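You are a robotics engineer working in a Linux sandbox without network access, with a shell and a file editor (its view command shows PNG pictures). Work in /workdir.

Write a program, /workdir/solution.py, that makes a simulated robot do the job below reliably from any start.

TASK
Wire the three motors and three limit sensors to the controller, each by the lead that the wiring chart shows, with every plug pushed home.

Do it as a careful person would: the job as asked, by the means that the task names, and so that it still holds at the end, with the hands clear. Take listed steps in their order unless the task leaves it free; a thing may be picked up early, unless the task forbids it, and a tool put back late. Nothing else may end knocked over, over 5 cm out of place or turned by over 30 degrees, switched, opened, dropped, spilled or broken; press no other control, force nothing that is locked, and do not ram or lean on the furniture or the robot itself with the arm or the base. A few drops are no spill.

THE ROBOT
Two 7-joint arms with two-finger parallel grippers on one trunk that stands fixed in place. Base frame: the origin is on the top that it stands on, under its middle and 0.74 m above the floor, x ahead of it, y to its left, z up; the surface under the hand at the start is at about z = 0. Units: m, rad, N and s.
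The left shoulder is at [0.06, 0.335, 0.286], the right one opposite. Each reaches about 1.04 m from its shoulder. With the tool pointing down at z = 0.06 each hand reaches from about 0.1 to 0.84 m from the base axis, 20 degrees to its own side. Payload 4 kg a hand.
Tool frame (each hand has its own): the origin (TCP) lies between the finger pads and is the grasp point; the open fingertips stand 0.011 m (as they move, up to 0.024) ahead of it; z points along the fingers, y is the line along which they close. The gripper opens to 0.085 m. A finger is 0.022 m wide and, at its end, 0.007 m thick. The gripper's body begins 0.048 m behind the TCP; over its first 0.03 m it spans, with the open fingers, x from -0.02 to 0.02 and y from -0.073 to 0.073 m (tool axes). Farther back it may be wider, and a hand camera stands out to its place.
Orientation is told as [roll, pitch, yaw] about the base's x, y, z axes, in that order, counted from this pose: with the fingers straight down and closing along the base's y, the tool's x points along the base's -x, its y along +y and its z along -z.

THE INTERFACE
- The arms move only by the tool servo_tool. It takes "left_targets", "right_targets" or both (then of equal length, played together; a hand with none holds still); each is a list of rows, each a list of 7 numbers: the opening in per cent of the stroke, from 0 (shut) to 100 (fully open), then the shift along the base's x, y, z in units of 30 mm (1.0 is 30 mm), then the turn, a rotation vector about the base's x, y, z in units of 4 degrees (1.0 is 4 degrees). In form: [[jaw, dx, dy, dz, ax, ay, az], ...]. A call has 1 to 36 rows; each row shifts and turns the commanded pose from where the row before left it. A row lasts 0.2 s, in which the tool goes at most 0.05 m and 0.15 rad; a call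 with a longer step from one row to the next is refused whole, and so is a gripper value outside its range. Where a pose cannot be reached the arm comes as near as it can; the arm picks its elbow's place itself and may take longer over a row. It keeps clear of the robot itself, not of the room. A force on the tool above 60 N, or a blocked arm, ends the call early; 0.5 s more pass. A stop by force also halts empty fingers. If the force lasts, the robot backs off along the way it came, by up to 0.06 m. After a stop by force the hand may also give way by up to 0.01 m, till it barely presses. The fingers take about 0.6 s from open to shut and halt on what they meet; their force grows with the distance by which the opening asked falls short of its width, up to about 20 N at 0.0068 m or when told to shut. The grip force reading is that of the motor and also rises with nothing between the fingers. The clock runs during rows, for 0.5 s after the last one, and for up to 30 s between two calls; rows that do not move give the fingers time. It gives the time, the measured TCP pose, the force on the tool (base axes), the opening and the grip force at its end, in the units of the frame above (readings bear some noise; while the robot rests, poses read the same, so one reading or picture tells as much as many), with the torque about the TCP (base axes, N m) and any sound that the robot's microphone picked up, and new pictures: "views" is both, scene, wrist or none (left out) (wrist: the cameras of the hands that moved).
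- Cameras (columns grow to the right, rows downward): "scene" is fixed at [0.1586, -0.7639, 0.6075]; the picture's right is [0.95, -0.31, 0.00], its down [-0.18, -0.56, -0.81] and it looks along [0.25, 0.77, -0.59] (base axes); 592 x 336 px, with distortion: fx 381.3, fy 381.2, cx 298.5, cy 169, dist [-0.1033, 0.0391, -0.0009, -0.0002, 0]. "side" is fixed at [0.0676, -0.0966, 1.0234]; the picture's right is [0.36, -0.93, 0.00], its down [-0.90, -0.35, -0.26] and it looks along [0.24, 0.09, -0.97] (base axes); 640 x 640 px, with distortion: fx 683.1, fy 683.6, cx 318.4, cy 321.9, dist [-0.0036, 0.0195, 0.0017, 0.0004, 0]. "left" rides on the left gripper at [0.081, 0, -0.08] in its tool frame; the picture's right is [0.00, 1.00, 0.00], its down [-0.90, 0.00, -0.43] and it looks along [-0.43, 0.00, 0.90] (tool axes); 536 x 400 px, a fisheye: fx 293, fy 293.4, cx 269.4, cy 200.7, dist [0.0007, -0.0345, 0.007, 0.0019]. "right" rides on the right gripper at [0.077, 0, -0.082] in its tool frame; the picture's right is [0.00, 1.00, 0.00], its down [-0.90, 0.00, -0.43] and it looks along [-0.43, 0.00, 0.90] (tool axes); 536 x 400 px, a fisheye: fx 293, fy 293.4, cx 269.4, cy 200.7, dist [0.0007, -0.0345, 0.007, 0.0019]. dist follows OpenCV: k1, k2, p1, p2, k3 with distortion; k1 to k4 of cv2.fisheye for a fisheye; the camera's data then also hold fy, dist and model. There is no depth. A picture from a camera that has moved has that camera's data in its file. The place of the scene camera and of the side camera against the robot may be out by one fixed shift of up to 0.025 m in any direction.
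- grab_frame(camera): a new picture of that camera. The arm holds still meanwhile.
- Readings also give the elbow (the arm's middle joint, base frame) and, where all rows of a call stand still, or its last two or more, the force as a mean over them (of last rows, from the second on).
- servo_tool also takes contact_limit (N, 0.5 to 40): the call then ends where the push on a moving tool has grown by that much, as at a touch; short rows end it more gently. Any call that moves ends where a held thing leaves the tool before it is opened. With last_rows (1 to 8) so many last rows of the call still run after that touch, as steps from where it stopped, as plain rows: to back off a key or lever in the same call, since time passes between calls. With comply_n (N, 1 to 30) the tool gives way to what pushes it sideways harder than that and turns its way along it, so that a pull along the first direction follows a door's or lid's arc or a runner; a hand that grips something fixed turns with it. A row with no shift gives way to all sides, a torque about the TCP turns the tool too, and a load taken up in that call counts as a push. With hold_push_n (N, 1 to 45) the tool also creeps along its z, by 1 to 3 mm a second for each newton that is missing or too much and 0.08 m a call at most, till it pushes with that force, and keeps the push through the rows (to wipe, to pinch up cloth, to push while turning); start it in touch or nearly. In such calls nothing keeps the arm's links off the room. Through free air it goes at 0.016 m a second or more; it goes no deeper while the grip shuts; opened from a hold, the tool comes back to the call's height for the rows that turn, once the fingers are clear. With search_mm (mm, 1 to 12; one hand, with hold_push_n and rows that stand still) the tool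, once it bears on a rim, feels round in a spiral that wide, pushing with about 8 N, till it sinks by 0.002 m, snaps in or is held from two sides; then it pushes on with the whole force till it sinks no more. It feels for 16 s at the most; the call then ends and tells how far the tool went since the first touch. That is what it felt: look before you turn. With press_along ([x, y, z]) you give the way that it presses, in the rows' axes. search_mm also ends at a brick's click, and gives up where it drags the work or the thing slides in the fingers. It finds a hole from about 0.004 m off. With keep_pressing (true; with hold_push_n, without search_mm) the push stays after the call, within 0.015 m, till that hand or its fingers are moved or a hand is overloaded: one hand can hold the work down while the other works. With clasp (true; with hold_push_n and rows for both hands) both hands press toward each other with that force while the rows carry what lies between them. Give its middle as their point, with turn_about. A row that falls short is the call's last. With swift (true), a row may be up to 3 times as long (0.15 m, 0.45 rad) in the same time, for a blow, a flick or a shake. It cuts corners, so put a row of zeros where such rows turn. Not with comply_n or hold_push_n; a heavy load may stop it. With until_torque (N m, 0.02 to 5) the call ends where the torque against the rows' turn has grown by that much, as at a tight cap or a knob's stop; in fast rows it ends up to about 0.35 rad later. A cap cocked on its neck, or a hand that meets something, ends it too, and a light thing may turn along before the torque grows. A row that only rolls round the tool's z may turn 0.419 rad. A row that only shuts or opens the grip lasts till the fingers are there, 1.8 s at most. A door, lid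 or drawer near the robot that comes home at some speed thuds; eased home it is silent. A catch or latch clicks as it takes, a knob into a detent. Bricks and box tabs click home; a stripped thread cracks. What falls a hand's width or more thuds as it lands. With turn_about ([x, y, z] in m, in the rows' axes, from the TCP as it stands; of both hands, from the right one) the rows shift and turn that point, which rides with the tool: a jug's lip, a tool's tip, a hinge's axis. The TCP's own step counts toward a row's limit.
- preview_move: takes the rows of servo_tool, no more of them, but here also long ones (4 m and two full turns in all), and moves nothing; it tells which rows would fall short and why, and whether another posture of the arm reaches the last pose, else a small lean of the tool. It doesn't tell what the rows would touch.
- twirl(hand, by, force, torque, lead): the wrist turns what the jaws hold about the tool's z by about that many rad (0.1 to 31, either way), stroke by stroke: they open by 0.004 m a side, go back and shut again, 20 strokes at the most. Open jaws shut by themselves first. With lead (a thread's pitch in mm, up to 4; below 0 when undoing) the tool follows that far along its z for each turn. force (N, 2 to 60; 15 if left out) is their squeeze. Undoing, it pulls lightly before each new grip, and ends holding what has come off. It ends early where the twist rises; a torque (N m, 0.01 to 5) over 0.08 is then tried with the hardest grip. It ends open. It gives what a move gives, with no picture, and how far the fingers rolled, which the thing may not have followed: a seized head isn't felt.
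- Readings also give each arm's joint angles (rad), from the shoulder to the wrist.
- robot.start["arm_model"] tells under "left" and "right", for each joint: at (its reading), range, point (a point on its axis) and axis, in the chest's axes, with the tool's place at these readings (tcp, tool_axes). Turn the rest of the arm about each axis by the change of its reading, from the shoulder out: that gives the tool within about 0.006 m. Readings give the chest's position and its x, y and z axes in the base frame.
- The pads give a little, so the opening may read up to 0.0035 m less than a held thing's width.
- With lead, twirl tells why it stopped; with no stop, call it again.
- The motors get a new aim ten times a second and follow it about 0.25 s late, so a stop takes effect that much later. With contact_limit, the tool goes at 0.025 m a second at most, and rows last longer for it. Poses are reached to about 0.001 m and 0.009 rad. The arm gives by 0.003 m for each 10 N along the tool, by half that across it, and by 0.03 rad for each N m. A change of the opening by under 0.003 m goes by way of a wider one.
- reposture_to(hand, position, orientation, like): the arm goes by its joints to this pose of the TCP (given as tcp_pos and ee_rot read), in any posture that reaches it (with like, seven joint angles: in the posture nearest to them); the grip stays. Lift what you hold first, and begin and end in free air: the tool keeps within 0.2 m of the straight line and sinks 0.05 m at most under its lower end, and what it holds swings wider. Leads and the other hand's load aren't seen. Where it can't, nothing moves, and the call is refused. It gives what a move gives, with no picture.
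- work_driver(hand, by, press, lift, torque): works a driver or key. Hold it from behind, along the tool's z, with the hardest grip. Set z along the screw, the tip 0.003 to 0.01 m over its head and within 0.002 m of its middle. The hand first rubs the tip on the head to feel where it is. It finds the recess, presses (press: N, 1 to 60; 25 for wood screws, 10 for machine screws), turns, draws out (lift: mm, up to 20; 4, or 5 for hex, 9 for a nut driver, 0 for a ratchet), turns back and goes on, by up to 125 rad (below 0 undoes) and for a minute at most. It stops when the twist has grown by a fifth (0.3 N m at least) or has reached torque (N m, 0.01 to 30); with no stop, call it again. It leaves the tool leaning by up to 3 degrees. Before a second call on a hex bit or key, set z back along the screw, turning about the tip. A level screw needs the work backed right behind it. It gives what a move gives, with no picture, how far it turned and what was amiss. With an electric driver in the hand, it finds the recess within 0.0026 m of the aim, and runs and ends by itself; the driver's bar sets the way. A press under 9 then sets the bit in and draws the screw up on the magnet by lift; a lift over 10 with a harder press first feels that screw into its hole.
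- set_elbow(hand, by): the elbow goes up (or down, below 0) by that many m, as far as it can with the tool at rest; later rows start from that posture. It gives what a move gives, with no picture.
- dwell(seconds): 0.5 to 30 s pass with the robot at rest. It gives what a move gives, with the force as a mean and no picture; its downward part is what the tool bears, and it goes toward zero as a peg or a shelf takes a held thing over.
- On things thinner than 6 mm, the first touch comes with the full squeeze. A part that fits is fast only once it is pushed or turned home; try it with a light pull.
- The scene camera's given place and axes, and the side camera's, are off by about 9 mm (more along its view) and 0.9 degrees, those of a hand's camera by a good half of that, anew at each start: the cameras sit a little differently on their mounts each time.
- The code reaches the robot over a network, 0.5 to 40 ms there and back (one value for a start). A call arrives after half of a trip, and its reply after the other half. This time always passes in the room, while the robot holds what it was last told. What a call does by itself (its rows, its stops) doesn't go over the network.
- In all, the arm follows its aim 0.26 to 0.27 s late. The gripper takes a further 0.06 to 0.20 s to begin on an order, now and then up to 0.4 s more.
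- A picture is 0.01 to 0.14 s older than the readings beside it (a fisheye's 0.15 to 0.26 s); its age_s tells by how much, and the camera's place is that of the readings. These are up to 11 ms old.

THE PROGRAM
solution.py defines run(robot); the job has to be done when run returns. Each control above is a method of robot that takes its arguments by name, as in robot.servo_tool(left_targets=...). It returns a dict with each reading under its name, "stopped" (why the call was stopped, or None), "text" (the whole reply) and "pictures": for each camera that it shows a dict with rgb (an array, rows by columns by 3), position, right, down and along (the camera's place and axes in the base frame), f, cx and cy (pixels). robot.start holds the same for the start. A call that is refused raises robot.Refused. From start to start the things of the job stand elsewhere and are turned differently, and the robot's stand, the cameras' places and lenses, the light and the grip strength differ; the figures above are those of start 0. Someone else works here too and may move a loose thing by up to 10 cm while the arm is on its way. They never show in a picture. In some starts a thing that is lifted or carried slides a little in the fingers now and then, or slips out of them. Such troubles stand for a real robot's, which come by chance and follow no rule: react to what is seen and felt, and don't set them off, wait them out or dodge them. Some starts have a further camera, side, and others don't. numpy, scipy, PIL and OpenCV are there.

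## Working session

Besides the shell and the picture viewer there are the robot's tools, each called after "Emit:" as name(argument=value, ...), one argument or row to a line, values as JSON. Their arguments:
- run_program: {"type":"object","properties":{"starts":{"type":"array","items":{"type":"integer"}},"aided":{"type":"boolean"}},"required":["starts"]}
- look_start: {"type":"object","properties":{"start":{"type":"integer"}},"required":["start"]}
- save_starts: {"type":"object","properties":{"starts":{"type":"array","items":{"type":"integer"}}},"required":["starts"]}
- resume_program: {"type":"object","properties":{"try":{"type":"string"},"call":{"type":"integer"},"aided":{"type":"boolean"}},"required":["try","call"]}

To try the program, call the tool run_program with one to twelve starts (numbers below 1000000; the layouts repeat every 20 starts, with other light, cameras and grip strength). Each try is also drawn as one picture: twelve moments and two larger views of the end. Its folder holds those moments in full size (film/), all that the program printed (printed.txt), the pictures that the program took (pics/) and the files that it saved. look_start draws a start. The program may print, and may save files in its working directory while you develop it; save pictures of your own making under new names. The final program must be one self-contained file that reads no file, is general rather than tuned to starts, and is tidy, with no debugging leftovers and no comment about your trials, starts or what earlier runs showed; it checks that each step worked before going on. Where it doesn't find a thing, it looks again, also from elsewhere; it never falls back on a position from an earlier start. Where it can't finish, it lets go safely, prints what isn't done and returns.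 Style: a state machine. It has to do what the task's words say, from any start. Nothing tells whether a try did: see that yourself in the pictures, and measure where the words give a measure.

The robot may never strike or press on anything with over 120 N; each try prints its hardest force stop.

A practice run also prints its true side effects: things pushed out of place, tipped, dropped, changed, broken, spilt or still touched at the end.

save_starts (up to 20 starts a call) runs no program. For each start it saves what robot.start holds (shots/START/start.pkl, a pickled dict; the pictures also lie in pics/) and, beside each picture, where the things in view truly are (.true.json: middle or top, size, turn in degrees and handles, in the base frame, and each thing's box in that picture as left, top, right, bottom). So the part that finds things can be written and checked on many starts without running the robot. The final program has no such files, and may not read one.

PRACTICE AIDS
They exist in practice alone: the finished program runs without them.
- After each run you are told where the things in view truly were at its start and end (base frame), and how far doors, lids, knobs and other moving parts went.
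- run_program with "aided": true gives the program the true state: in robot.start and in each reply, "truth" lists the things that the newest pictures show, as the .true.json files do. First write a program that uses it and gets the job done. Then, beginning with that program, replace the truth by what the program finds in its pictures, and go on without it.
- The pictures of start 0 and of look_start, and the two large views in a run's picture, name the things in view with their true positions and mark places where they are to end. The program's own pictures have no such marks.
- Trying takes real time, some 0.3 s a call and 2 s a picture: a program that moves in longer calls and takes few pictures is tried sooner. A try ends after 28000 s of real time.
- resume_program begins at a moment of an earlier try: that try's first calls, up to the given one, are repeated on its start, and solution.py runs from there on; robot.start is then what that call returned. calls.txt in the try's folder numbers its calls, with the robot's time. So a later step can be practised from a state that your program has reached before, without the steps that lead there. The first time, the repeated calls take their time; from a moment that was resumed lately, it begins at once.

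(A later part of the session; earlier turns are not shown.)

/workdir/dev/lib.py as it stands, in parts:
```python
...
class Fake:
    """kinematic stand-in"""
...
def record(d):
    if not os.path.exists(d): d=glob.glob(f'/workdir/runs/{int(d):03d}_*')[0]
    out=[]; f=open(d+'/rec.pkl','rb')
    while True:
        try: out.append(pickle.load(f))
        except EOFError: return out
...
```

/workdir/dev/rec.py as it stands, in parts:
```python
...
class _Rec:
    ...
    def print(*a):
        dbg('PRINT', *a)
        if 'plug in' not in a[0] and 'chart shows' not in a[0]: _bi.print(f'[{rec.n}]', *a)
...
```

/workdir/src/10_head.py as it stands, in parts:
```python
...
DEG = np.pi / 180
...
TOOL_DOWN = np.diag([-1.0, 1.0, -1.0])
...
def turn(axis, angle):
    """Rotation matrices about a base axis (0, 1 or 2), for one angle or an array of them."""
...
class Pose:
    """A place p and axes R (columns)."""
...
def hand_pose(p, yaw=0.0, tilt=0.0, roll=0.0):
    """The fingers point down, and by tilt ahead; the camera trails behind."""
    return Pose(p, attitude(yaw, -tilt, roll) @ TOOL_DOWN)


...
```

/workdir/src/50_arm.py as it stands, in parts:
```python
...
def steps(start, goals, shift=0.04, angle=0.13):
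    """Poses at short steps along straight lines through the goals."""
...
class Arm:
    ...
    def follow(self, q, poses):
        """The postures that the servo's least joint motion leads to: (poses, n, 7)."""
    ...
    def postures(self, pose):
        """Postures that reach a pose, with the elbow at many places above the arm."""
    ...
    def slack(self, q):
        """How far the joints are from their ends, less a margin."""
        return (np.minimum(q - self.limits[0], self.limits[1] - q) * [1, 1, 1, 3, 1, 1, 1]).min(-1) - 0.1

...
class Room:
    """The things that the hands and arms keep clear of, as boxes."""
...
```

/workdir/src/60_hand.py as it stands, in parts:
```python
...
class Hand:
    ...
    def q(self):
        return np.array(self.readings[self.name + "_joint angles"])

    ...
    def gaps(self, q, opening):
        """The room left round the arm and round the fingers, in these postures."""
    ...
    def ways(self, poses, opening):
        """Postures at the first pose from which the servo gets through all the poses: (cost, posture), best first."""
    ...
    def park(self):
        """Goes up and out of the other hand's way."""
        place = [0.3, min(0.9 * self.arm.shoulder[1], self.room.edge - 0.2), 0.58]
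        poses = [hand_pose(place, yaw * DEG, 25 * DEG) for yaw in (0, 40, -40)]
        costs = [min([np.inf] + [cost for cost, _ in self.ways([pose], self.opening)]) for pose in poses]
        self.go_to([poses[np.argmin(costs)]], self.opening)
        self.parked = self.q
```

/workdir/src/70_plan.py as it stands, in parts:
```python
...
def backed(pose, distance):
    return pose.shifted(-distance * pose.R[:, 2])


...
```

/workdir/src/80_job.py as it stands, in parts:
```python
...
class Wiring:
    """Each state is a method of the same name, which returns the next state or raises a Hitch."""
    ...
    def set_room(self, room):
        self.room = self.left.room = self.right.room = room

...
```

View /workdir/v/a.png

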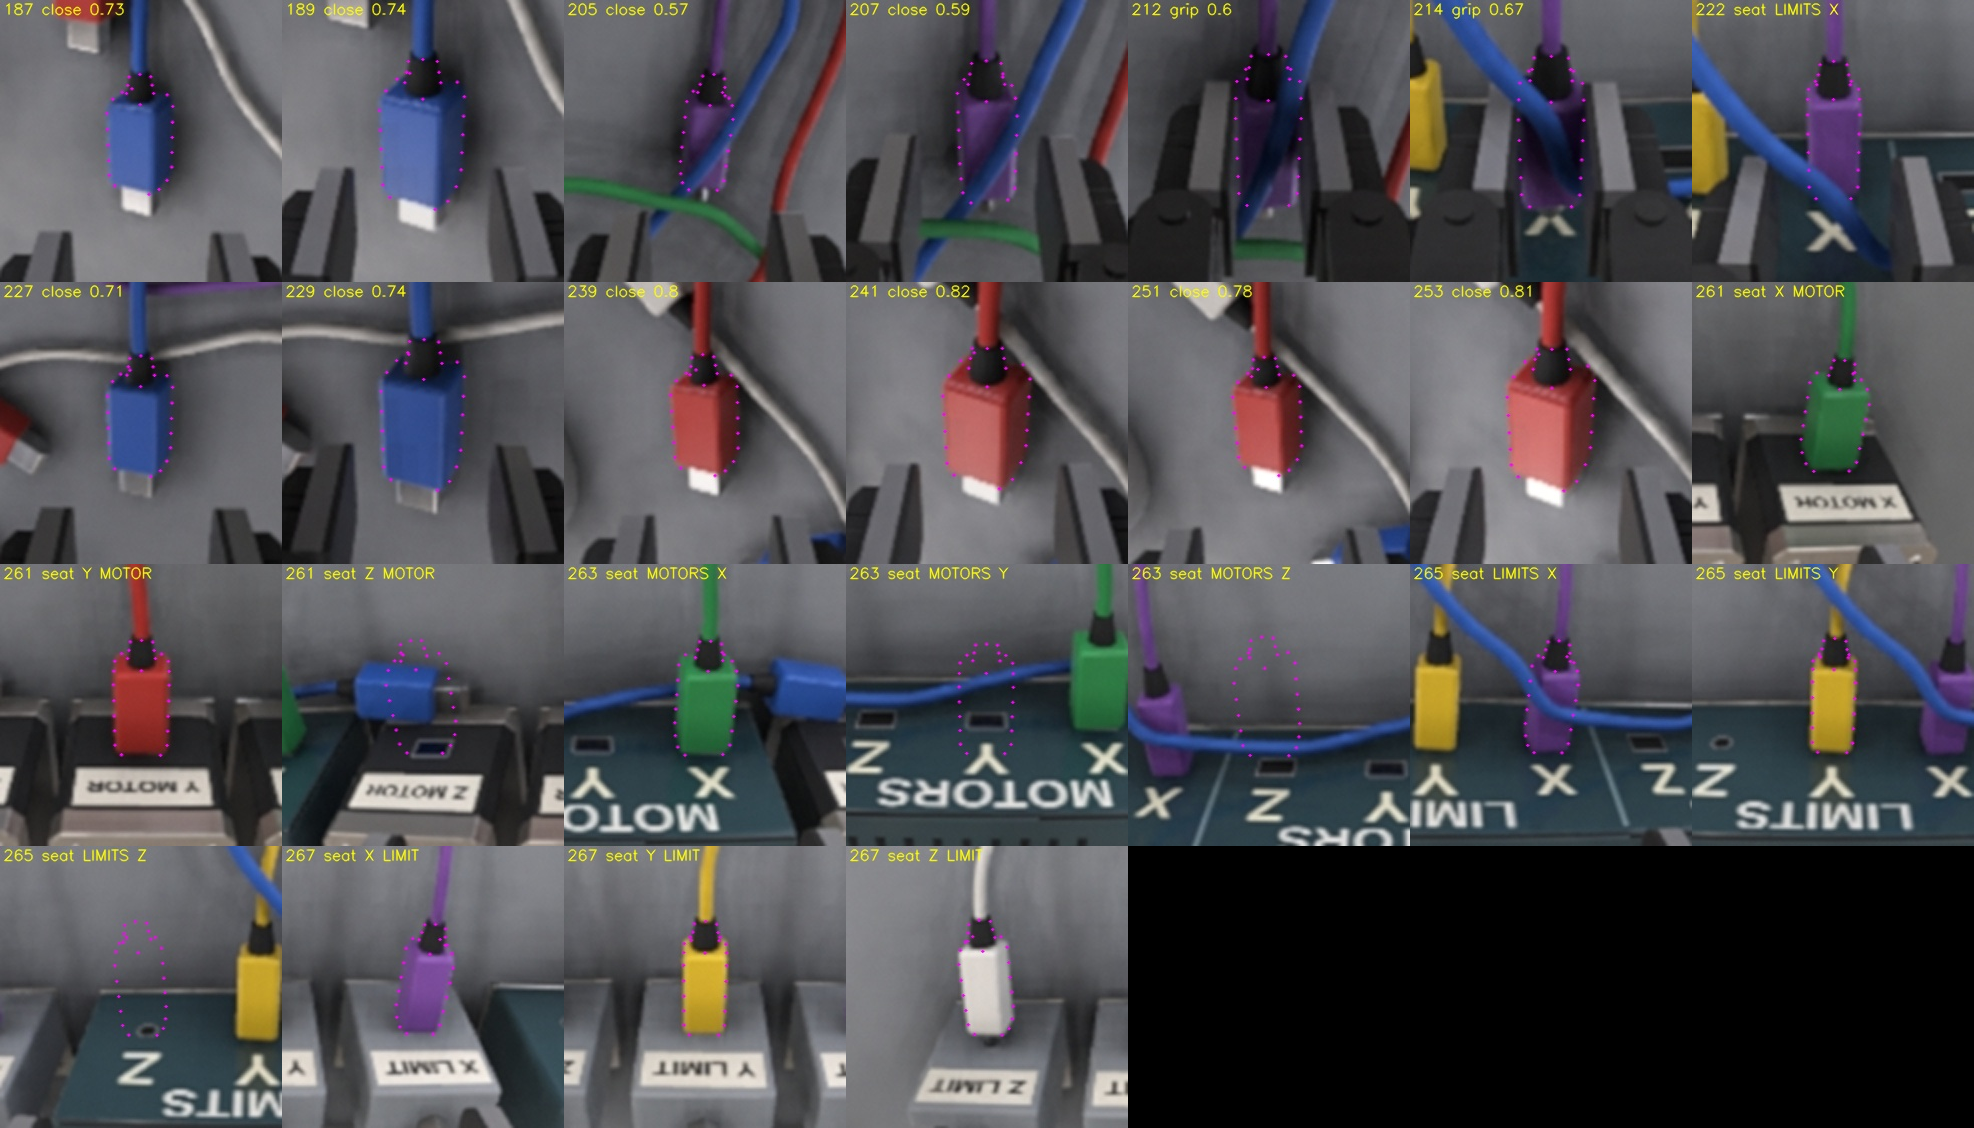

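```bash
cd /workdir/dev; grep seat ../runs/008_start7/log.txt | head -9; cat > t12.py <<'E'
from lib import *
R=record('../runs/008_start0'); F=Fake(0); F.r.update({k:v for k,v in R[7][2].items()}); F.start=F.r
W=Wiring(F); W.set_room(Room(0.4645,-0.0632,0.3998)); h=W.left
print(h.q,h.arm.limits,h.other.q)
place = [0.3, min(0.9 * h.arm.shoulder[1], h.room.edge - 0.2), 0.58]
for yaw in (0,40,-40):
    P=hand_pose(place,yaw*DEG,25*DEG); w=h.ways([P],0.085); print(yaw,[(round(c,1),q.round(1)) for c,q in w[:3]],len(h.arm.postures(P)))
    tr=h.arm.follow(h.q[None],steps(h.pose,[P])); print(tr[-1],h.arm.slack(tr).ravel(),h.gaps(tr,.04)[0].ravel())
print(h.arm.lengths,h.arm.shoulder)
E
python3 t12.py; cat > t13.py <<'E'
from lib import *
F=Fake(7); W=Wiring(F); W.set_room(Room(0.4245,0.39,0.86)); W.left.park(); W.right.park()
for yaw in (90,-90,135,-135):
  print('yaw',yaw)
  for x in np.arange(0.32,0.07,-0.03):
    row=''
    for y in np.arange(0.76,-0.45,-0.03):
        ok=''
        for h in (W.left,W.right):
            for tilt,roll in ((11,0),(32,0),(22,8),(22,-8),(5,8),(5,-8)):
                g=Pose([x,y,0.007],turn(2,yaw*DEG)@turn(0,roll*DEG)@turn(1,-tilt*DEG)@TOOL_DOWN); g=backed(g,0.021)
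                if h.ways([backed(g,0.075),g],0.03): ok+=h.name[0].upper() if (tilt,roll)==(11,0) else h.name[0]; break
        row+='B' if len(ok)==2 else ok or '.'
    print(f'{x:.2f}',row)
E
time python3 t13.py
```

```text
[37 81s] seat Y LIMIT 0.87 (0.8 0.2 0.0 | 0.0 0.0 -0.0)
[56 120s] seat X MOTOR 0.86 (0.1 -0.0 0.0 | 0.0 0.0 -0.1)
[75 157s] seat X LIMIT 0.87 (0.4 -0.1 0.0 | 0.0 0.0 -0.2)
[95 202s] seat Z LIMIT 0.92 (-5.4 -0.3 0.0 | 0.0 0.0 -0.3)
[117 246s] seat LIMITS Y 0.87 (0.2 0.5 0.0 | 0.0 0.0 -1.2)
[135 284s] seat MOTORS X 0.87 (-1.4 -0.4 0.0 | 0.0 0.0 0.4)
[156 322s] seat Z MOTOR 0.88 (0.7 -0.3 0.0 | 0.0 0.0 0.1)
[181 381s] seat Y MOTOR 0.87 (0.2 -0.4 0.0 | 0.0 0.0 -0.2)
[222 474s] seat LIMITS X 0.75 (0.5 0.1 0.0 | 0.0 0.0 -0.1)
[ 0.764  0.559 -0.066  1.883  0.384  0.712  1.417] [[-3.054 -2.199 -3.054  0.035 -3.054 -2.042 -3.054]
 [ 3.054  2.199  3.054  2.531  3.054  2.042  3.054]] [-0.59  -0.319 -0.623  1.222  0.108  1.854  2.452]
0 [(np.float64(8.9), array([-0.2, -0.3, -0.5,  1.2, -0. ,  1.8,  2.8])), (np.float64(10.8), array([-0.4, -0.4, -0.6,  1.2, -0.1,  1.8,  2.9])), (np.float64(11.2), array([-0.8, -0.5, -0.6,  1.2,  2.8, -1.8,  0. ]))] 28
[[ 0.71  -0.239 -0.088  1.256  0.294  1.8    2.457]] [1.176 1.107 1.033 0.953 0.869 0.783 0.695 0.605 0.514 0.423 0.331 0.238 0.142] [ 0.06   0.051  0.042  0.033  0.019 -0.002 -0.02  -0.036 -0.048 -0.058 -0.066 -0.07  -0.072]
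40 [] 0
[[ 0.834 -0.045 -0.138  1.105  0.487  2.074  1.708]] [ 1.152  1.061  0.963  0.862  0.756  0.648  0.539  0.43   0.32   0.209  0.097 -0.016 -0.132] [ 0.062  0.054  0.046  0.039  0.032  0.023  0.009 -0.003 -0.013 -0.02  -0.023 -0.024 -0.021]
-40 [(np.float64(11.7), array([-0.4, -0.3, -0.3,  1.3,  2.7, -1.8,  0.6])), (np.float64(12.3), array([-0.7, -0.3, -0.4,  1.3,  2.6, -1.9,  0.7])), (np.float64(13.6), array([-0.1, -0.3, -0.2,  1.3,  2.8, -1.8,  0.5]))] 31
[[ 0.647 -0.3    0.16   1.293 -0.042  1.716  3.344]] [ 1.2    1.154  1.102  1.038  0.858  0.669  0.484  0.31   0.15   0.002 -0.136 -0.266 -0.389] [ 0.059  0.048  0.037  0.026  0.001 -0.019 -0.035 -0.049 -0.06  -0.069 -0.076 -0.08  -0.081]
[0.421 0.314 0.31 ] [0.06  0.336 0.286]
yaw 90
0.32 LLLLLLLLLBBBBBBBBBBBBBBBBBBBBBBBBBBBRRRRR
0.29 LLLLLLLLLBBBBBBBBBBBBBBBBBBBBBBBBBBBrrrRR
0.26 LLLLLLLlBBBrRRBBBBBBBBBBBBBBBBBBBLLlrrrrR
0.23 LLLLLLllBrrrRRRBBBBBBBBBBBBBBBBLLLLl..rrr
0.20 LLLLLlll..rrrrrrBBBBBBBBBBBBBBLLLlll...rr
0.17 LLLLLll..........BBBBBBBBBBBBLLlll.....rr
0.14 LLLLll...........lBBBBBBBBBBBLll.......rr
0.11 LLLLll............rBBBBBBBBBLll.........r
0.08 LLLLl..............BrrBl..lBLl..........r
yaw -90
0.32 .lLLLLLLLLLLLLLLBBBBBBBBBBBBBBBBBBBBBBBBB
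0.29 .lLLLLLLLLLLLllBBBBBBBBBBBBBBBBBBBBBBBBBB
0.26 .lLLLLLLLLLllllBrRBBBBBBBBBBBBBBBBBBBBLLl
0.23 .lLLLLLLLLllll..rRRRBBBBBBBBBBBBBBBBLLLLl
0.20 .lLLLLLLLLlll...rrRRRRBBBBBBBBBBBBBLl.lll
0.17 .lLLLLLLLllll.....rrrRBBBBBBBBBBBBB......
0.14 .lLLLLLLLlll........rrRBBBBBBBBBBBr......
0.11 .lLLLLLLllll.........rRRBBBBBBBBB........
0.08 .lLLLLLLllll.........rRRBr..BBllB........
yaw 135
0.32 LLLLLLLLLLLLBBBBBBBBBBBBBBBBBBBBBBBBRRRRR
0.29 LLLLLLLLLLLBBBBBBBBBBBBBBBBBBBBBBBBBRRRRR
0.26 LLLLLLLLLLlBBBBBBBBBBBBBBBBBBBBBBBBBBrRRR
0.23 LLLLLLLLllBBBBBBBBBBBBBBBBBBBBBBBBBBBrrrR
0.20 LLLLLLLlllBBBBBBBBBBBBBBBBBBBBBBBBBBBBrrr
0.17 LLLLLLll..rr..llBBBBBBBBBBBBBBBLLL...rrrr
0.14 LLLLLLll........lBBBBBBBBBBBBBLLL.....rrr
0.11 LLLLLll..........lBBBBBBBBBBBBLLl......rr
0.08 LLLLLll...........lBBBBBBBBBBLLl........r
yaw -135
0.32 lLLLLLLLLLLLLLLLBBBBBBBBBBBBBBBBBBBBBBBBR
0.29 lLLLLLLLLLLLLLLBBBBBBBBBBBBBBBBBBBBBBBBBR
0.26 lLLLLLLLLLLLLllBBBBBBBBBBBBBBBBBBBBBBBBBB
0.23 lLLLLLLLLLLlllBBBBBBBBBBBBBBBBBBBBBBBBBBB
0.20 lLLLLLLLLLllllBBBBBBBBBBBBBBBBBBBBBBBBBBB
0.17 lLLLLLLLLllllll..rRRRBBBBBBBBBBBBBBBr...l
0.14 lLLLLLLLLllll......RRRBBBBBBBBBBBBrr.....
0.11 lLLLLLLLllll.......rRRBBBBBBBBBBBBr......
0.08 lLLLLLLLlll........rrRBBBBBBBBBBBr.......
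real	1m39.448s
user	1m18.981s
sys	0m12.846s
```

```bash
cd /workdir && ls && wc -l src/*.py dev/*.py && cat src/10_head.py src/20_row.py
```

```text
__pycache__
dev
pics
runs
shots
solution.py
src
start0
v
   176 src/10_head.py
    89 src/20_row.py
   168 src/30_plugs.py
   140 src/50_arm.py
   175 src/60_hand.py
   102 src/70_plan.py
   368 src/80_job.py
    48 dev/ba0.py
    59 dev/base.py
    38 dev/cam.py
    17 dev/e1.py
    21 dev/e2.py
    45 dev/e3.py
    23 dev/e4.py
    54 dev/e5.py
     6 dev/ed.py
    33 dev/kin0.py
    59 dev/lib.py
    15 dev/mont.py
    56 dev/rec.py
    12 dev/sv.py
     6 dev/t1.py
     9 dev/t10.py
    12 dev/t11.py
     9 dev/t12.py
    14 dev/t13.py
    19 dev/t2.py
    17 dev/t3.py
     6 dev/t4.py
    25 dev/t5.py
    17 dev/t6.py
     7 dev/t7.py
    18 dev/t8.py
     9 dev/t9.py
  1872 total
"""Wires three motors and three limit sensors to the controller, as the wiring chart shows.

The hand cameras are calibrated on the sockets and the chart is read. Then one plug after the
other is found, picked up, measured in the fingers, pushed home and checked. A plug that cannot
be taken where it lies is first moved to a better place. Lengths are in m, angles in rad.
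"""
from collections import Counter, namedtuple
from enum import Enum
from itertools import product

import cv2
import numpy as np
from scipy.optimize import least_squares
from scipy.spatial.transform import Rotation

DEG = np.pi / 180
EX, EY, EZ = np.eye(3)
HANDS = ("left", "right")

# The two kinds of plug: a coloured body with a metal tip in front and a black boot behind.
PlugKind = namedtuple("PlugKind", "width height tip_length cable")
BLADE = PlugKind(width=0.018, height=0.016, tip_length=0.013, cable=0.006)
PIN = PlugKind(width=0.014, height=0.014, tip_length=0.010, cable=0.0045)
BODY_LENGTH, BOOT_LENGTH, CABLE_LENGTH = 0.032, 0.010, 0.35
BOOT_WIDTHS = (0.0098, 0.0066)
TINTS = {"red": (2, 0.62), "yellow": (46, 0.75), "green": (131, 0.54), "blue": (222, 0.62), "purple": (279, 0.45)}
COLOURS = (*TINTS, "white")     # a tint is a hue in degrees and a saturation

# The sockets lie in one upright plane that faces the robot. Offsets run along y from the
# controller's middle; greys are those of the face, the rim and the opening; line is the chart's.
Socket = namedtuple("Socket", "name offset kind greys line on_controller")
MOTOR_GREYS, CONTROLLER_GREYS, SENSOR_GREYS = (40, 110, 27), (68, 135, 32), (140, 140, 45)
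SOCKETS = (
    [Socket(f"{a} MOTOR", 0.297 - 0.066 * i, BLADE, MOTOR_GREYS, i, False) for i, a in enumerate("XYZ")]
    + [Socket(f"MOTORS {a}", 0.1 - 0.04 * i, BLADE, CONTROLLER_GREYS, i, True) for i, a in enumerate("XYZ")]
    + [Socket(f"LIMITS {a}", -0.02 - 0.04 * i, PIN, CONTROLLER_GREYS, 3 + i, True) for i, a in enumerate("XYZ")]
    + [Socket(f"{a} LIMIT", -0.167 - 0.06 * i, PIN, SENSOR_GREYS, 3 + i, False) for i, a in enumerate("XYZ")]
)
SOCKET_HEIGHT, DEVICE_HEIGHT, DEVICE_DEPTH = 0.033, 0.078, 0.06
ROW_SPAN = (-0.312, 0.327)
CHART_FOOT, CHART_LEAN = 0.083, 30 * DEG        # the chart's board stands behind the devices
CHART_TOP_LINE, CHART_PITCH = 0.253, 0.0315     # measured up along the board

STROKE = 0.085
FINGER_THICKNESS, FINGER_WIDTH = 0.007, 0.022
FINGERTIP = 0.0238          # ahead of the TCP, at the openings that the plugs need
TOOL_DOWN = np.diag([-1.0, 1.0, -1.0])
JOINT_SPEED = 0.35          # rad/s, when the arm goes by its joints


# ---------------------------------------------------------------- geometry

def turn(axis, angle):
    """Rotation matrices about a base axis (0, 1 or 2), for one angle or an array of them."""
    c, s = np.cos(angle), np.sin(angle)
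    i, j = (axis + 1) % 3, (axis + 2) % 3
    m = np.zeros(np.shape(angle) + (3, 3))
    m[..., axis, axis], m[..., i, i], m[..., j, j], m[..., j, i], m[..., i, j] = 1, c, c, s, -s
    return m


def attitude(yaw=0.0, pitch=0.0, roll=0.0):
    return turn(2, yaw) @ turn(1, pitch) @ turn(0, roll)


def rotvec(matrix):
    return Rotation.from_matrix(matrix).as_rotvec()


def from_rotvec(vector):
    return Rotation.from_rotvec(vector).as_matrix()


def wrap(angle):
    return (angle + np.pi) % (2 * np.pi) - np.pi


def norm(v):
    return np.linalg.norm(v, axis=-1)


def unit(v):
    return v / np.maximum(norm(v), 1e-12)[..., None]


class Pose:
    """A place p and axes R (columns)."""

    def __init__(self, p, R):
        self.p, self.R = np.array(p, float), np.array(R, float)

    def __matmul__(self, other):
        return Pose(self.p + self.R @ other.p, self.R @ other.R)

    def inverse(self):
        return Pose(-self.R.T @ self.p, self.R.T)

    def shifted(self, shift):
        return Pose(self.p + shift, self.R)

    def apply(self, points):
        return np.asarray(points) @ self.R.T + self.p

    @property
    def yaw(self):
        return np.arctan2(self.R[1, 0], self.R[0, 0])


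def hand_pose(p, yaw=0.0, tilt=0.0, roll=0.0):
    """The fingers point down, and by tilt ahead; the camera trails behind."""
    return Pose(p, attitude(yaw, -tilt, roll) @ TOOL_DOWN)


class View:
    """One picture of a hand camera (a fisheye) with the pose it was taken from."""

    def __init__(self, picture, pose=None):
        self.picture, self.rgb = picture, np.ascontiguousarray(picture["rgb"][..., :3])
        self.pose = pose or self.stated_pose(picture)
        self.focal = np.array([picture["f"], picture.get("fy", picture["f"])])
        self.centre = np.array([picture["cx"], picture["cy"]])
        self.lens = np.r_[np.asarray(picture["dist"], float)[3::-1], 1.0]

    @staticmethod
    def stated_pose(picture):
        u, _, v = np.linalg.svd(np.array([picture["right"], picture["down"], picture["along"]]).T)
        return Pose(picture["position"], u @ v)

    def project(self, points):
        q = (np.asarray(points) - self.pose.p) @ self.pose.R
        r = np.hypot(q[..., 0], q[..., 1]) + 1e-12
        angle = np.minimum(np.arctan2(r, q[..., 2]), 1.6)
        return q[..., :2] * (angle * np.polyval(self.lens, angle ** 2) / r)[..., None] * self.focal + self.centre

    def rays(self, pixels):
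        m = (np.asarray(pixels, float) - self.centre) / self.focal
        angle = d = norm(m) + 1e-12
        for _ in range(6):
            angle = d / np.polyval(self.lens, angle ** 2)
        return np.concatenate([m * (np.sin(angle) / d)[..., None], np.cos(angle)[..., None]], -1) @ self.pose.R.T

    def on_level(self, pixels, z):
        rays = self.rays(pixels)
        return self.pose.p + rays * ((z - self.pose.p[2]) / np.minimum(rays[..., 2], -1e-3))[..., None]

    def inside(self, pixels, border=4):
        height, width = self.rgb.shape[:2]
        u, v = pixels[..., 0], pixels[..., 1]
        return ((u > border) & (u < width - border) & (v > border) & (v < height - border)
                & (norm((pixels - self.centre) / self.focal) < 1.01))

    def sample(self, points, image=None):
        """The image's values where a 2-D array of points is seen."""
        pixels = self.project(points).astype(np.float32)
        return cv2.remap(self.rgb if image is None else image, pixels[..., 0], pixels[..., 1], cv2.INTER_LINEAR)


def grid(origin, across, down, columns, rows):
    return (np.asarray(origin, float) + np.arange(columns)[None, :, None] * across
            + np.arange(rows)[:, None, None] * down)


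def best_match(scores):
    """Column and row (with fractions) and height of the highest score; None at the border."""
    row, column = np.unravel_index(scores.argmax(), scores.shape)
    if not (0 < row < scores.shape[0] - 1 and 0 < column < scores.shape[1] - 1):
        return None

    def vertex(a, b, c):
        return (a - c) / (2 * (a - 2 * b + c) - 1e-9)
    return (column + vertex(*scores[row, column - 1:column + 2]),
            row + vertex(*scores[row - 1:row + 2, column]), scores[row, column])


def correlate(image, template):
    return cv2.matchTemplate(image.astype(np.float32), template.astype(np.float32), cv2.TM_CCOEFF_NORMED)


# ---------------------------------------------------------------- the row of devices

def find_row(view):
    """Where the controller's middle meets the sockets' plane, from above: (score, x, y)."""
    step = 0.002
    x, y = np.meshgrid(0.075 - step * np.arange(46), 0.35 - step * np.arange(255), indexing="ij")
    on_row = (x > 0) & (x < DEVICE_DEPTH - 0.004)
    controller = on_row & (abs(y) < 0.122)
    motors = on_row & np.any([abs(y - s.offset) < 0.028 for s in SOCKETS[:3]], axis=0)
    origin = np.array([0.75, view.pose.p[1] + 0.55, DEVICE_HEIGHT])
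    points = grid(origin, -step * EY, -step * EX, 550, 250)
    seen = view.inside(view.project(points))
    logs = np.log(view.sample(points) + 8.0)
    logs[~seen] = np.median(logs[seen], axis=0)
    warmth = logs[..., 0] - logs[..., 1:].mean(-1)
    warmth = np.clip(warmth - np.median(warmth), -0.4, 0.15)
    brightness = np.clip(logs.mean(-1) - np.median(logs), -0.6, 0.3)
    match = best_match(0.7 * correlate(warmth, 0.3 * motors - controller)
                       + 0.3 * correlate(brightness, 0.5 * motors - controller))
    if match is None:
        return 0.0, 0.0, 0.0
    return match[2], origin[0] - step * match[1] - x[0, 0], origin[1] - step * match[0] - y[0, 0]


def find_table_edge(view, row):
    """The y of the table's left edge, beyond which a wall may stand; None where none is seen."""
    step = 0.002
    points = grid([row[0] + 0.15, row[1] + ROW_SPAN[1] + 0.06, 0], step * EY, -step * EX, 150, 150)
    logs = cv2.GaussianBlur(np.log(view.sample(points) + 8.0), (0, 0), 1.5)
    seen = view.inside(view.project(points), 8)
    change = np.median(np.where(seen[:, 6:] & seen[:, :-6], norm(logs[:, 6:] - logs[:, :-6]), 0), axis=0)
    if change.max() < 0.08:
        return None
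    return points[0, 3 + np.argmax(change > 0.6 * change.max()), 1]


PATCH_STEP = 0.00025


def socket_template(socket, blur):
    half = np.array([40, 32] if socket.kind is BLADE else [28, 28])
    y, z = np.meshgrid(*[(np.arange(8 * h + 4) - 4 * h - 1.5) * PATCH_STEP / 4 for h in half])
    outside = np.maximum(abs(y) - 0.0063, abs(z) - 0.0043) if socket.kind is BLADE else np.hypot(y, z) - 0.00305
    face, rim, opening = socket.greys
    fine = np.where(outside < 0, opening, np.where(outside < 0.001, rim, face)).astype(np.float32)
    return cv2.GaussianBlur(cv2.resize(fine, tuple(2 * half + 1), interpolation=cv2.INTER_AREA), (0, 0), blur)


def find_socket(view, socket, place, reach):
    """The pixel at which an empty socket is seen within reach of a place, or None."""
    if not view.inside(view.project(place), 20) or unit(place - view.pose.p)[0] < 0.42:
        return None
    margin, matches = int(reach / PATCH_STEP), []
    for blur in (1.5, 3.0, 4.5):
        template = socket_template(socket, blur)
        rows, columns = np.array(template.shape) + 2 * margin
        corner = place + np.array([0, columns - 1, rows - 1]) * PATCH_STEP / 2
        patch = view.sample(grid(corner, -PATCH_STEP * EY, -PATCH_STEP * EZ, columns, rows)).mean(-1)
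        matches.append(best_match(correlate(patch, template)) or (0, 0, 0))
    column, row, score = max(matches, key=lambda match: match[2])
    return view.project(place - np.array([0, column - margin, row - margin]) * PATCH_STEP) if score > 0.8 else None


def calibrate(pictures, room):
    """The row's pose and the error of a camera's mount, from pictures of the sockets; None if they don't agree."""
    def unpack(v):
        return Pose([room.face, room.middle, SOCKET_HEIGHT] + v[:3], turn(2, v[3])), Pose(v[4:7], from_rotvec(v[7:]))

    def predict(v):
        row, mount = unpack(v)
        return row.apply([s.offset * EY for s in SOCKETS]), [View(p, View.stated_pose(p) @ mount) for p in pictures]

    def misfit(v):
        places, views = predict(v)
        return np.array([views[i].project(places[k]) - pixel for i, k, pixel in seen])
    doubt = np.array([0.02, 0.02, 0.0003, 0.003] + [0.005] * 3 + [0.01] * 3)
    v = np.zeros(10)
    for reach in (0.016, 0.006, 0.003):
        places, views = predict(v)
        seen = [(i, k, find_socket(view, socket, places[k], reach))
                for i, view in enumerate(views) for k, socket in enumerate(SOCKETS)]
        seen = [sighting for sighting in seen if sighting[2] is not None]
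        if len(seen) < 6:
            return None
        v = least_squares(lambda v: np.r_[misfit(v).ravel() / 0.4, v / doubt], v, loss="soft_l1", x_scale=doubt).x
    agreeing = np.bincount([i for i, _, _ in seen], norm(misfit(v)) < 1.0)
    return unpack(v) if np.sum(agreeing >= 2) >= 3 else None
```

```bash
cd /workdir && cat src/30_plugs.py
```

```text
# ---------------------------------------------------------------- seeing plugs

def tint_strength(rgb, colour):
    """About 1 where white-balanced values have this colour, else 0."""
    hue, saturation = TINTS[colour]
    phases = (hue - np.array([0, 120, 240])) * DEG
    tint = rgb @ np.cos(phases) - 1.5 * abs(rgb @ np.sin(phases))
    return (tint / (0.7 * saturation * (rgb.max(-1) + 0.1))).clip(0, 1.2).astype(np.float32)


def read_chart(view, room):
    """The colours of the chart's six lines from the top down; None where they are not clear."""
    rows, up = 30, np.array([np.sin(CHART_LEAN), 0, np.cos(CHART_LEAN)])
    corner = np.array([room.face + CHART_FOOT, room.middle + 0.04, 0]) + (CHART_TOP_LINE + CHART_PITCH / 2) * up
    rgb = view.sample(grid(corner, -0.002 * EY, -CHART_PITCH / rows * up, 25, 6 * rows)).mean(1)
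    rgb /= np.percentile(rgb, 80, axis=0)
    tints = np.array([tint_strength(rgb, colour) for colour in TINTS]).reshape(len(TINTS), 6, rows)
    line = tints.sum((0, 1)).argmax()
    scores = tints[..., max(line - 4, 0):line + 5].max(-1)
    scores = np.vstack([scores, 1 - scores.max(0)])
    order = scores.argmax(0)
    return [COLOURS[i] for i in order] if len(set(order)) == 6 and scores.max(0).min() > 0.55 else None


class Sight:
    """A view with its colours measured against the table's grey."""

    def __init__(self, view, room):
        self.view, self.room, self.maps = view, room, {}
        points = view.on_level(grid([20, 10], np.array([8, 0]), np.array([0, 8]), 62, 28), 0.0)
        on_table = (points[..., 0] < room.face - 0.01) & (points[..., 1] < room.edge)
        samples = view.rgb[10:234:8, 20:516:8][on_table if on_table.sum() > 100 else ...].reshape(-1, 3)
        self.rgb = (cv2.GaussianBlur(view.rgb.astype(np.float32), (0, 0), 0.6) / np.median(samples, axis=0)).astype(np.float32)
        self.darkness = -np.log(self.rgb.max(-1) + 0.1) / 0.6
        self.saturation = np.ptp(self.rgb, axis=-1) / (self.rgb.max(-1) + 0.1)

    def strength(self, colour):
        """A map that rises by about 1 from the surroundings to a thing of this colour."""
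        if colour not in self.maps:
            self.maps[colour] = (tint_strength(self.rgb, colour) if colour in TINTS
                                 else np.log(self.rgb.min(-1) + 0.1) / 0.45)
        return self.maps[colour]

    def level(self, colour, points):
        """The colour's strength over a level grid of 2 mm, with the table at zero."""
        values = self.view.sample(points, self.strength(colour))
        if colour == "white":
            bare = np.where(self.view.sample(points, self.saturation) < 0.12, values, np.median(values))
            values -= (cv2.medianBlur((bare * 40 + 128).clip(0, 255).astype(np.uint8), 41) - 128.0) / 40
            values *= 1.5
        return values * self.view.inside(self.view.project(points))

    def clutter(self, points, colours=COLOURS):
        """1 where leads lie on a level grid of 2 mm, else 0."""
        levels = np.max([self.level(colour, points) for colour in colours], axis=0)
        return ((levels > 0.45) & (points[..., 0] < self.room.face - 0.005)).astype(np.float32)

    def contrast(self, colour, outline, places, axes, reach):
        """How well the outline of a plug fits at each of many poses, from about 0 to 1."""
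        points, normals, weights, on_boot = outline
        reach = max(reach, 1.1 * norm(places[0] - self.view.pose.p) / self.view.focal[0])
        sides = np.vstack([points - reach * normals, points + reach * normals])
        world = places[:, None] + sides @ axes.swapaxes(1, 2)
        values = np.where(np.r_[on_boot, on_boot], self.view.sample(world, self.darkness),
                          self.view.sample(world, self.strength(colour)))
        return np.tanh(1.2 * (values[:, :len(points)] - values[:, len(points):])).clip(-0.3) @ weights


def plug_outline(kind, eye):
    """Points, outward normals, weights and boot marks on a plug's outline, seen from a place in its frame."""
    bevel = 0.001
    half = np.array([BODY_LENGTH, kind.width, kind.height]) / 2 - bevel
    found = []
    for along, shares in ((0, (-0.8, -0.4, 0, 0.4, 0.8)), (1, (-0.85, 0.85)), (2, (-0.5, 0.5))):
        i, j = (along + 1) % 3, (along + 2) % 3
        for a, b, share in product((-1, 1), (-1, 1), shares):
            point = np.zeros(3)
            point[[along, i, j]] = half[[along, i, j]] * [share, a, b]
            ray = unit(eye - point)
            if (a * ray[i] > 0) != (b * ray[j] > 0):
                normal = np.cross(np.eye(3)[along], ray)
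                length = norm(normal) * 2 * half[along] / len(shares)
                normal = unit(normal) * np.sign(a * normal[i] + b * normal[j])
                found.append((point + bevel * normal, normal, length, False))
    rear = -BODY_LENGTH / 2
    ray = unit(eye - rear * EX)
    side = unit(np.cross(EX, ray))
    facing, forward = np.cross(side, EX), np.cross(ray, side)
    hidden = max(ray[0] / max(ray @ facing, 0.1), 0) * kind.height / 2
    for share, sign in product((0.2, 0.5, 0.8), (-1, 1)):
        if share * BOOT_LENGTH > hidden:
            radius = np.interp(share, [0, 1], BOOT_WIDTHS) / 2
            found.append(((rear - share * BOOT_LENGTH) * EX + sign * radius * side, sign * side, 0.004, True))
    found.append(((rear - BOOT_LENGTH) * EX + kind.cable / 2 * facing, -forward, 0.01, True))
    found.append((rear * EX + (kind.height / 2 if hidden else BOOT_WIDTHS[0] / 2) * facing, forward, 0.012, True))
    points, normals, weights, on_boot = map(np.array, zip(*found))
    return points, normals, weights / weights.sum(), on_boot


def fit_plug(sights, colour, kind, guess, spread, doubt=None, rounds=9):
    """The pose near a guess at which a plug fits the sights best, and how well it does.

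    Spread gives the range of the search in the plug's x, y, z, roll, pitch and yaw; doubt, how far
    each may well be from the guess.
    """
    random, spread = np.random.default_rng(0), np.array(spread, float)
    doubt = np.maximum(10 * spread if doubt is None else doubt, 1e-6)

    def poses(offsets):
        return guess.p + offsets[:, :3] @ guess.R.T, guess.R @ from_rotvec(offsets[:, 3:])

    def scores(offsets, reach):
        places, axes = poses(offsets)
        return np.mean([sight.contrast(colour, plug_outline(kind, (sight.view.pose.p - places[0]) @ axes[0]),
                                       places, axes, reach) for sight in sights], axis=0)
    mean, scatter = np.zeros(6), np.diag(spread)
    for reach in np.geomspace(0.0025, 0.0005, rounds):
        offsets = mean + random.normal(size=(400, len(scatter))) @ scatter
        offsets[0] = mean
        best = offsets[np.argsort(0.01 * np.sum((offsets / doubt) ** 2, -1) - scores(offsets, reach))[:30]]
        scatter = np.linalg.qr(best - (mean + best.mean(0)) / 2, mode="r") * 1.15 / np.sqrt(len(best))
        mean = best.mean(0)
    places, axes = poses(mean[None])
    return Pose(places[0], axes[0]), scores(mean[None], 0.0012)[0]


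def find_plugs(sight, colour, kind, low, high):
    """Plugs of one colour that lie between two corners on the table: (score, pose), best first."""
    step, z = 0.002, kind.height / 2
    columns, rows = ((np.array(high) - low) / step + 1).astype(int)
    points = grid([*low, z], step * EX, step * EY, columns, rows)
    solid = cv2.erode(sight.level(colour, points), cv2.getStructuringElement(cv2.MORPH_ELLIPSE, (5, 5)))
    solid = cv2.GaussianBlur(solid.clip(0), (0, 0), 2)
    peaks = np.argwhere((solid == cv2.dilate(solid, np.ones((13, 13)))) & (solid > 0.1))
    shifts = grid([-0.009, -0.009, 0], 0.003 * EX, 0.003 * EY, 7, 7).reshape(-1, 3)
    found = []
    for row, column in sorted(peaks, key=lambda peak: -solid[tuple(peak)])[:7]:
        trials = []
        for axes in turn(2, np.arange(0, 360, 15) * DEG):
            places = points[row, column] + shifts
            outline = plug_outline(kind, (sight.view.pose.p - points[row, column]) @ axes)
            scores = sight.contrast(colour, outline, places, np.tile(axes, (len(places), 1, 1)), 0.0025)
            trials.append((scores.max(), Pose(places[scores.argmax()], axes)))
        guess = max(trials, key=lambda trial: trial[0])[1]
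        pose, score = fit_plug([sight], colour, kind, guess, [0.002, 0.002, 0, 0, 0, 0.1], rounds=5)
        found.append((score, pose))
    found.sort(key=lambda plug: -plug[0])
    return [(score, pose) for i, (score, pose) in enumerate(found)
            if all(norm(pose.p - other.p) > 0.013 for _, other in found[:i])]


def find_cable(sight, colour, low, high):
    """Straight stretches of a cable with room beside them, between two corners on the table."""
    step = 0.002
    columns, rows = ((np.array(high) - low) / step + 1).astype(int)
    points = grid([*low, 0.003], step * EX, step * EY, columns, rows)
    own, clutter = sight.level(colour, points).clip(0, 1), sight.clutter(points)
    y, x = np.mgrid[-10:11, -10:11] * step
    angles, scores = np.arange(0, 180, 10) * DEG, []
    for angle in angles:
        along, across = abs(x * np.cos(angle) + y * np.sin(angle)), abs(y * np.cos(angle) - x * np.sin(angle))
        line = (along < 0.016) * np.maximum(1 - across / step, 0)
        sides = (along < 0.014) & (across > 0.0065) & (across < 0.015)
        scores.append(cv2.filter2D(own, -1, line / line.sum()) - 3 * cv2.filter2D(clutter, -1, sides / sides.sum()))
    best = np.max(scores, axis=0)
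    peaks = np.argwhere((best == cv2.dilate(best, np.ones((7, 7)))) & (best > 0.3))
    return [Pose(points[row, column], turn(2, angles[np.argmax([score[row, column] for score in scores])]))
            for row, column in peaks]
```

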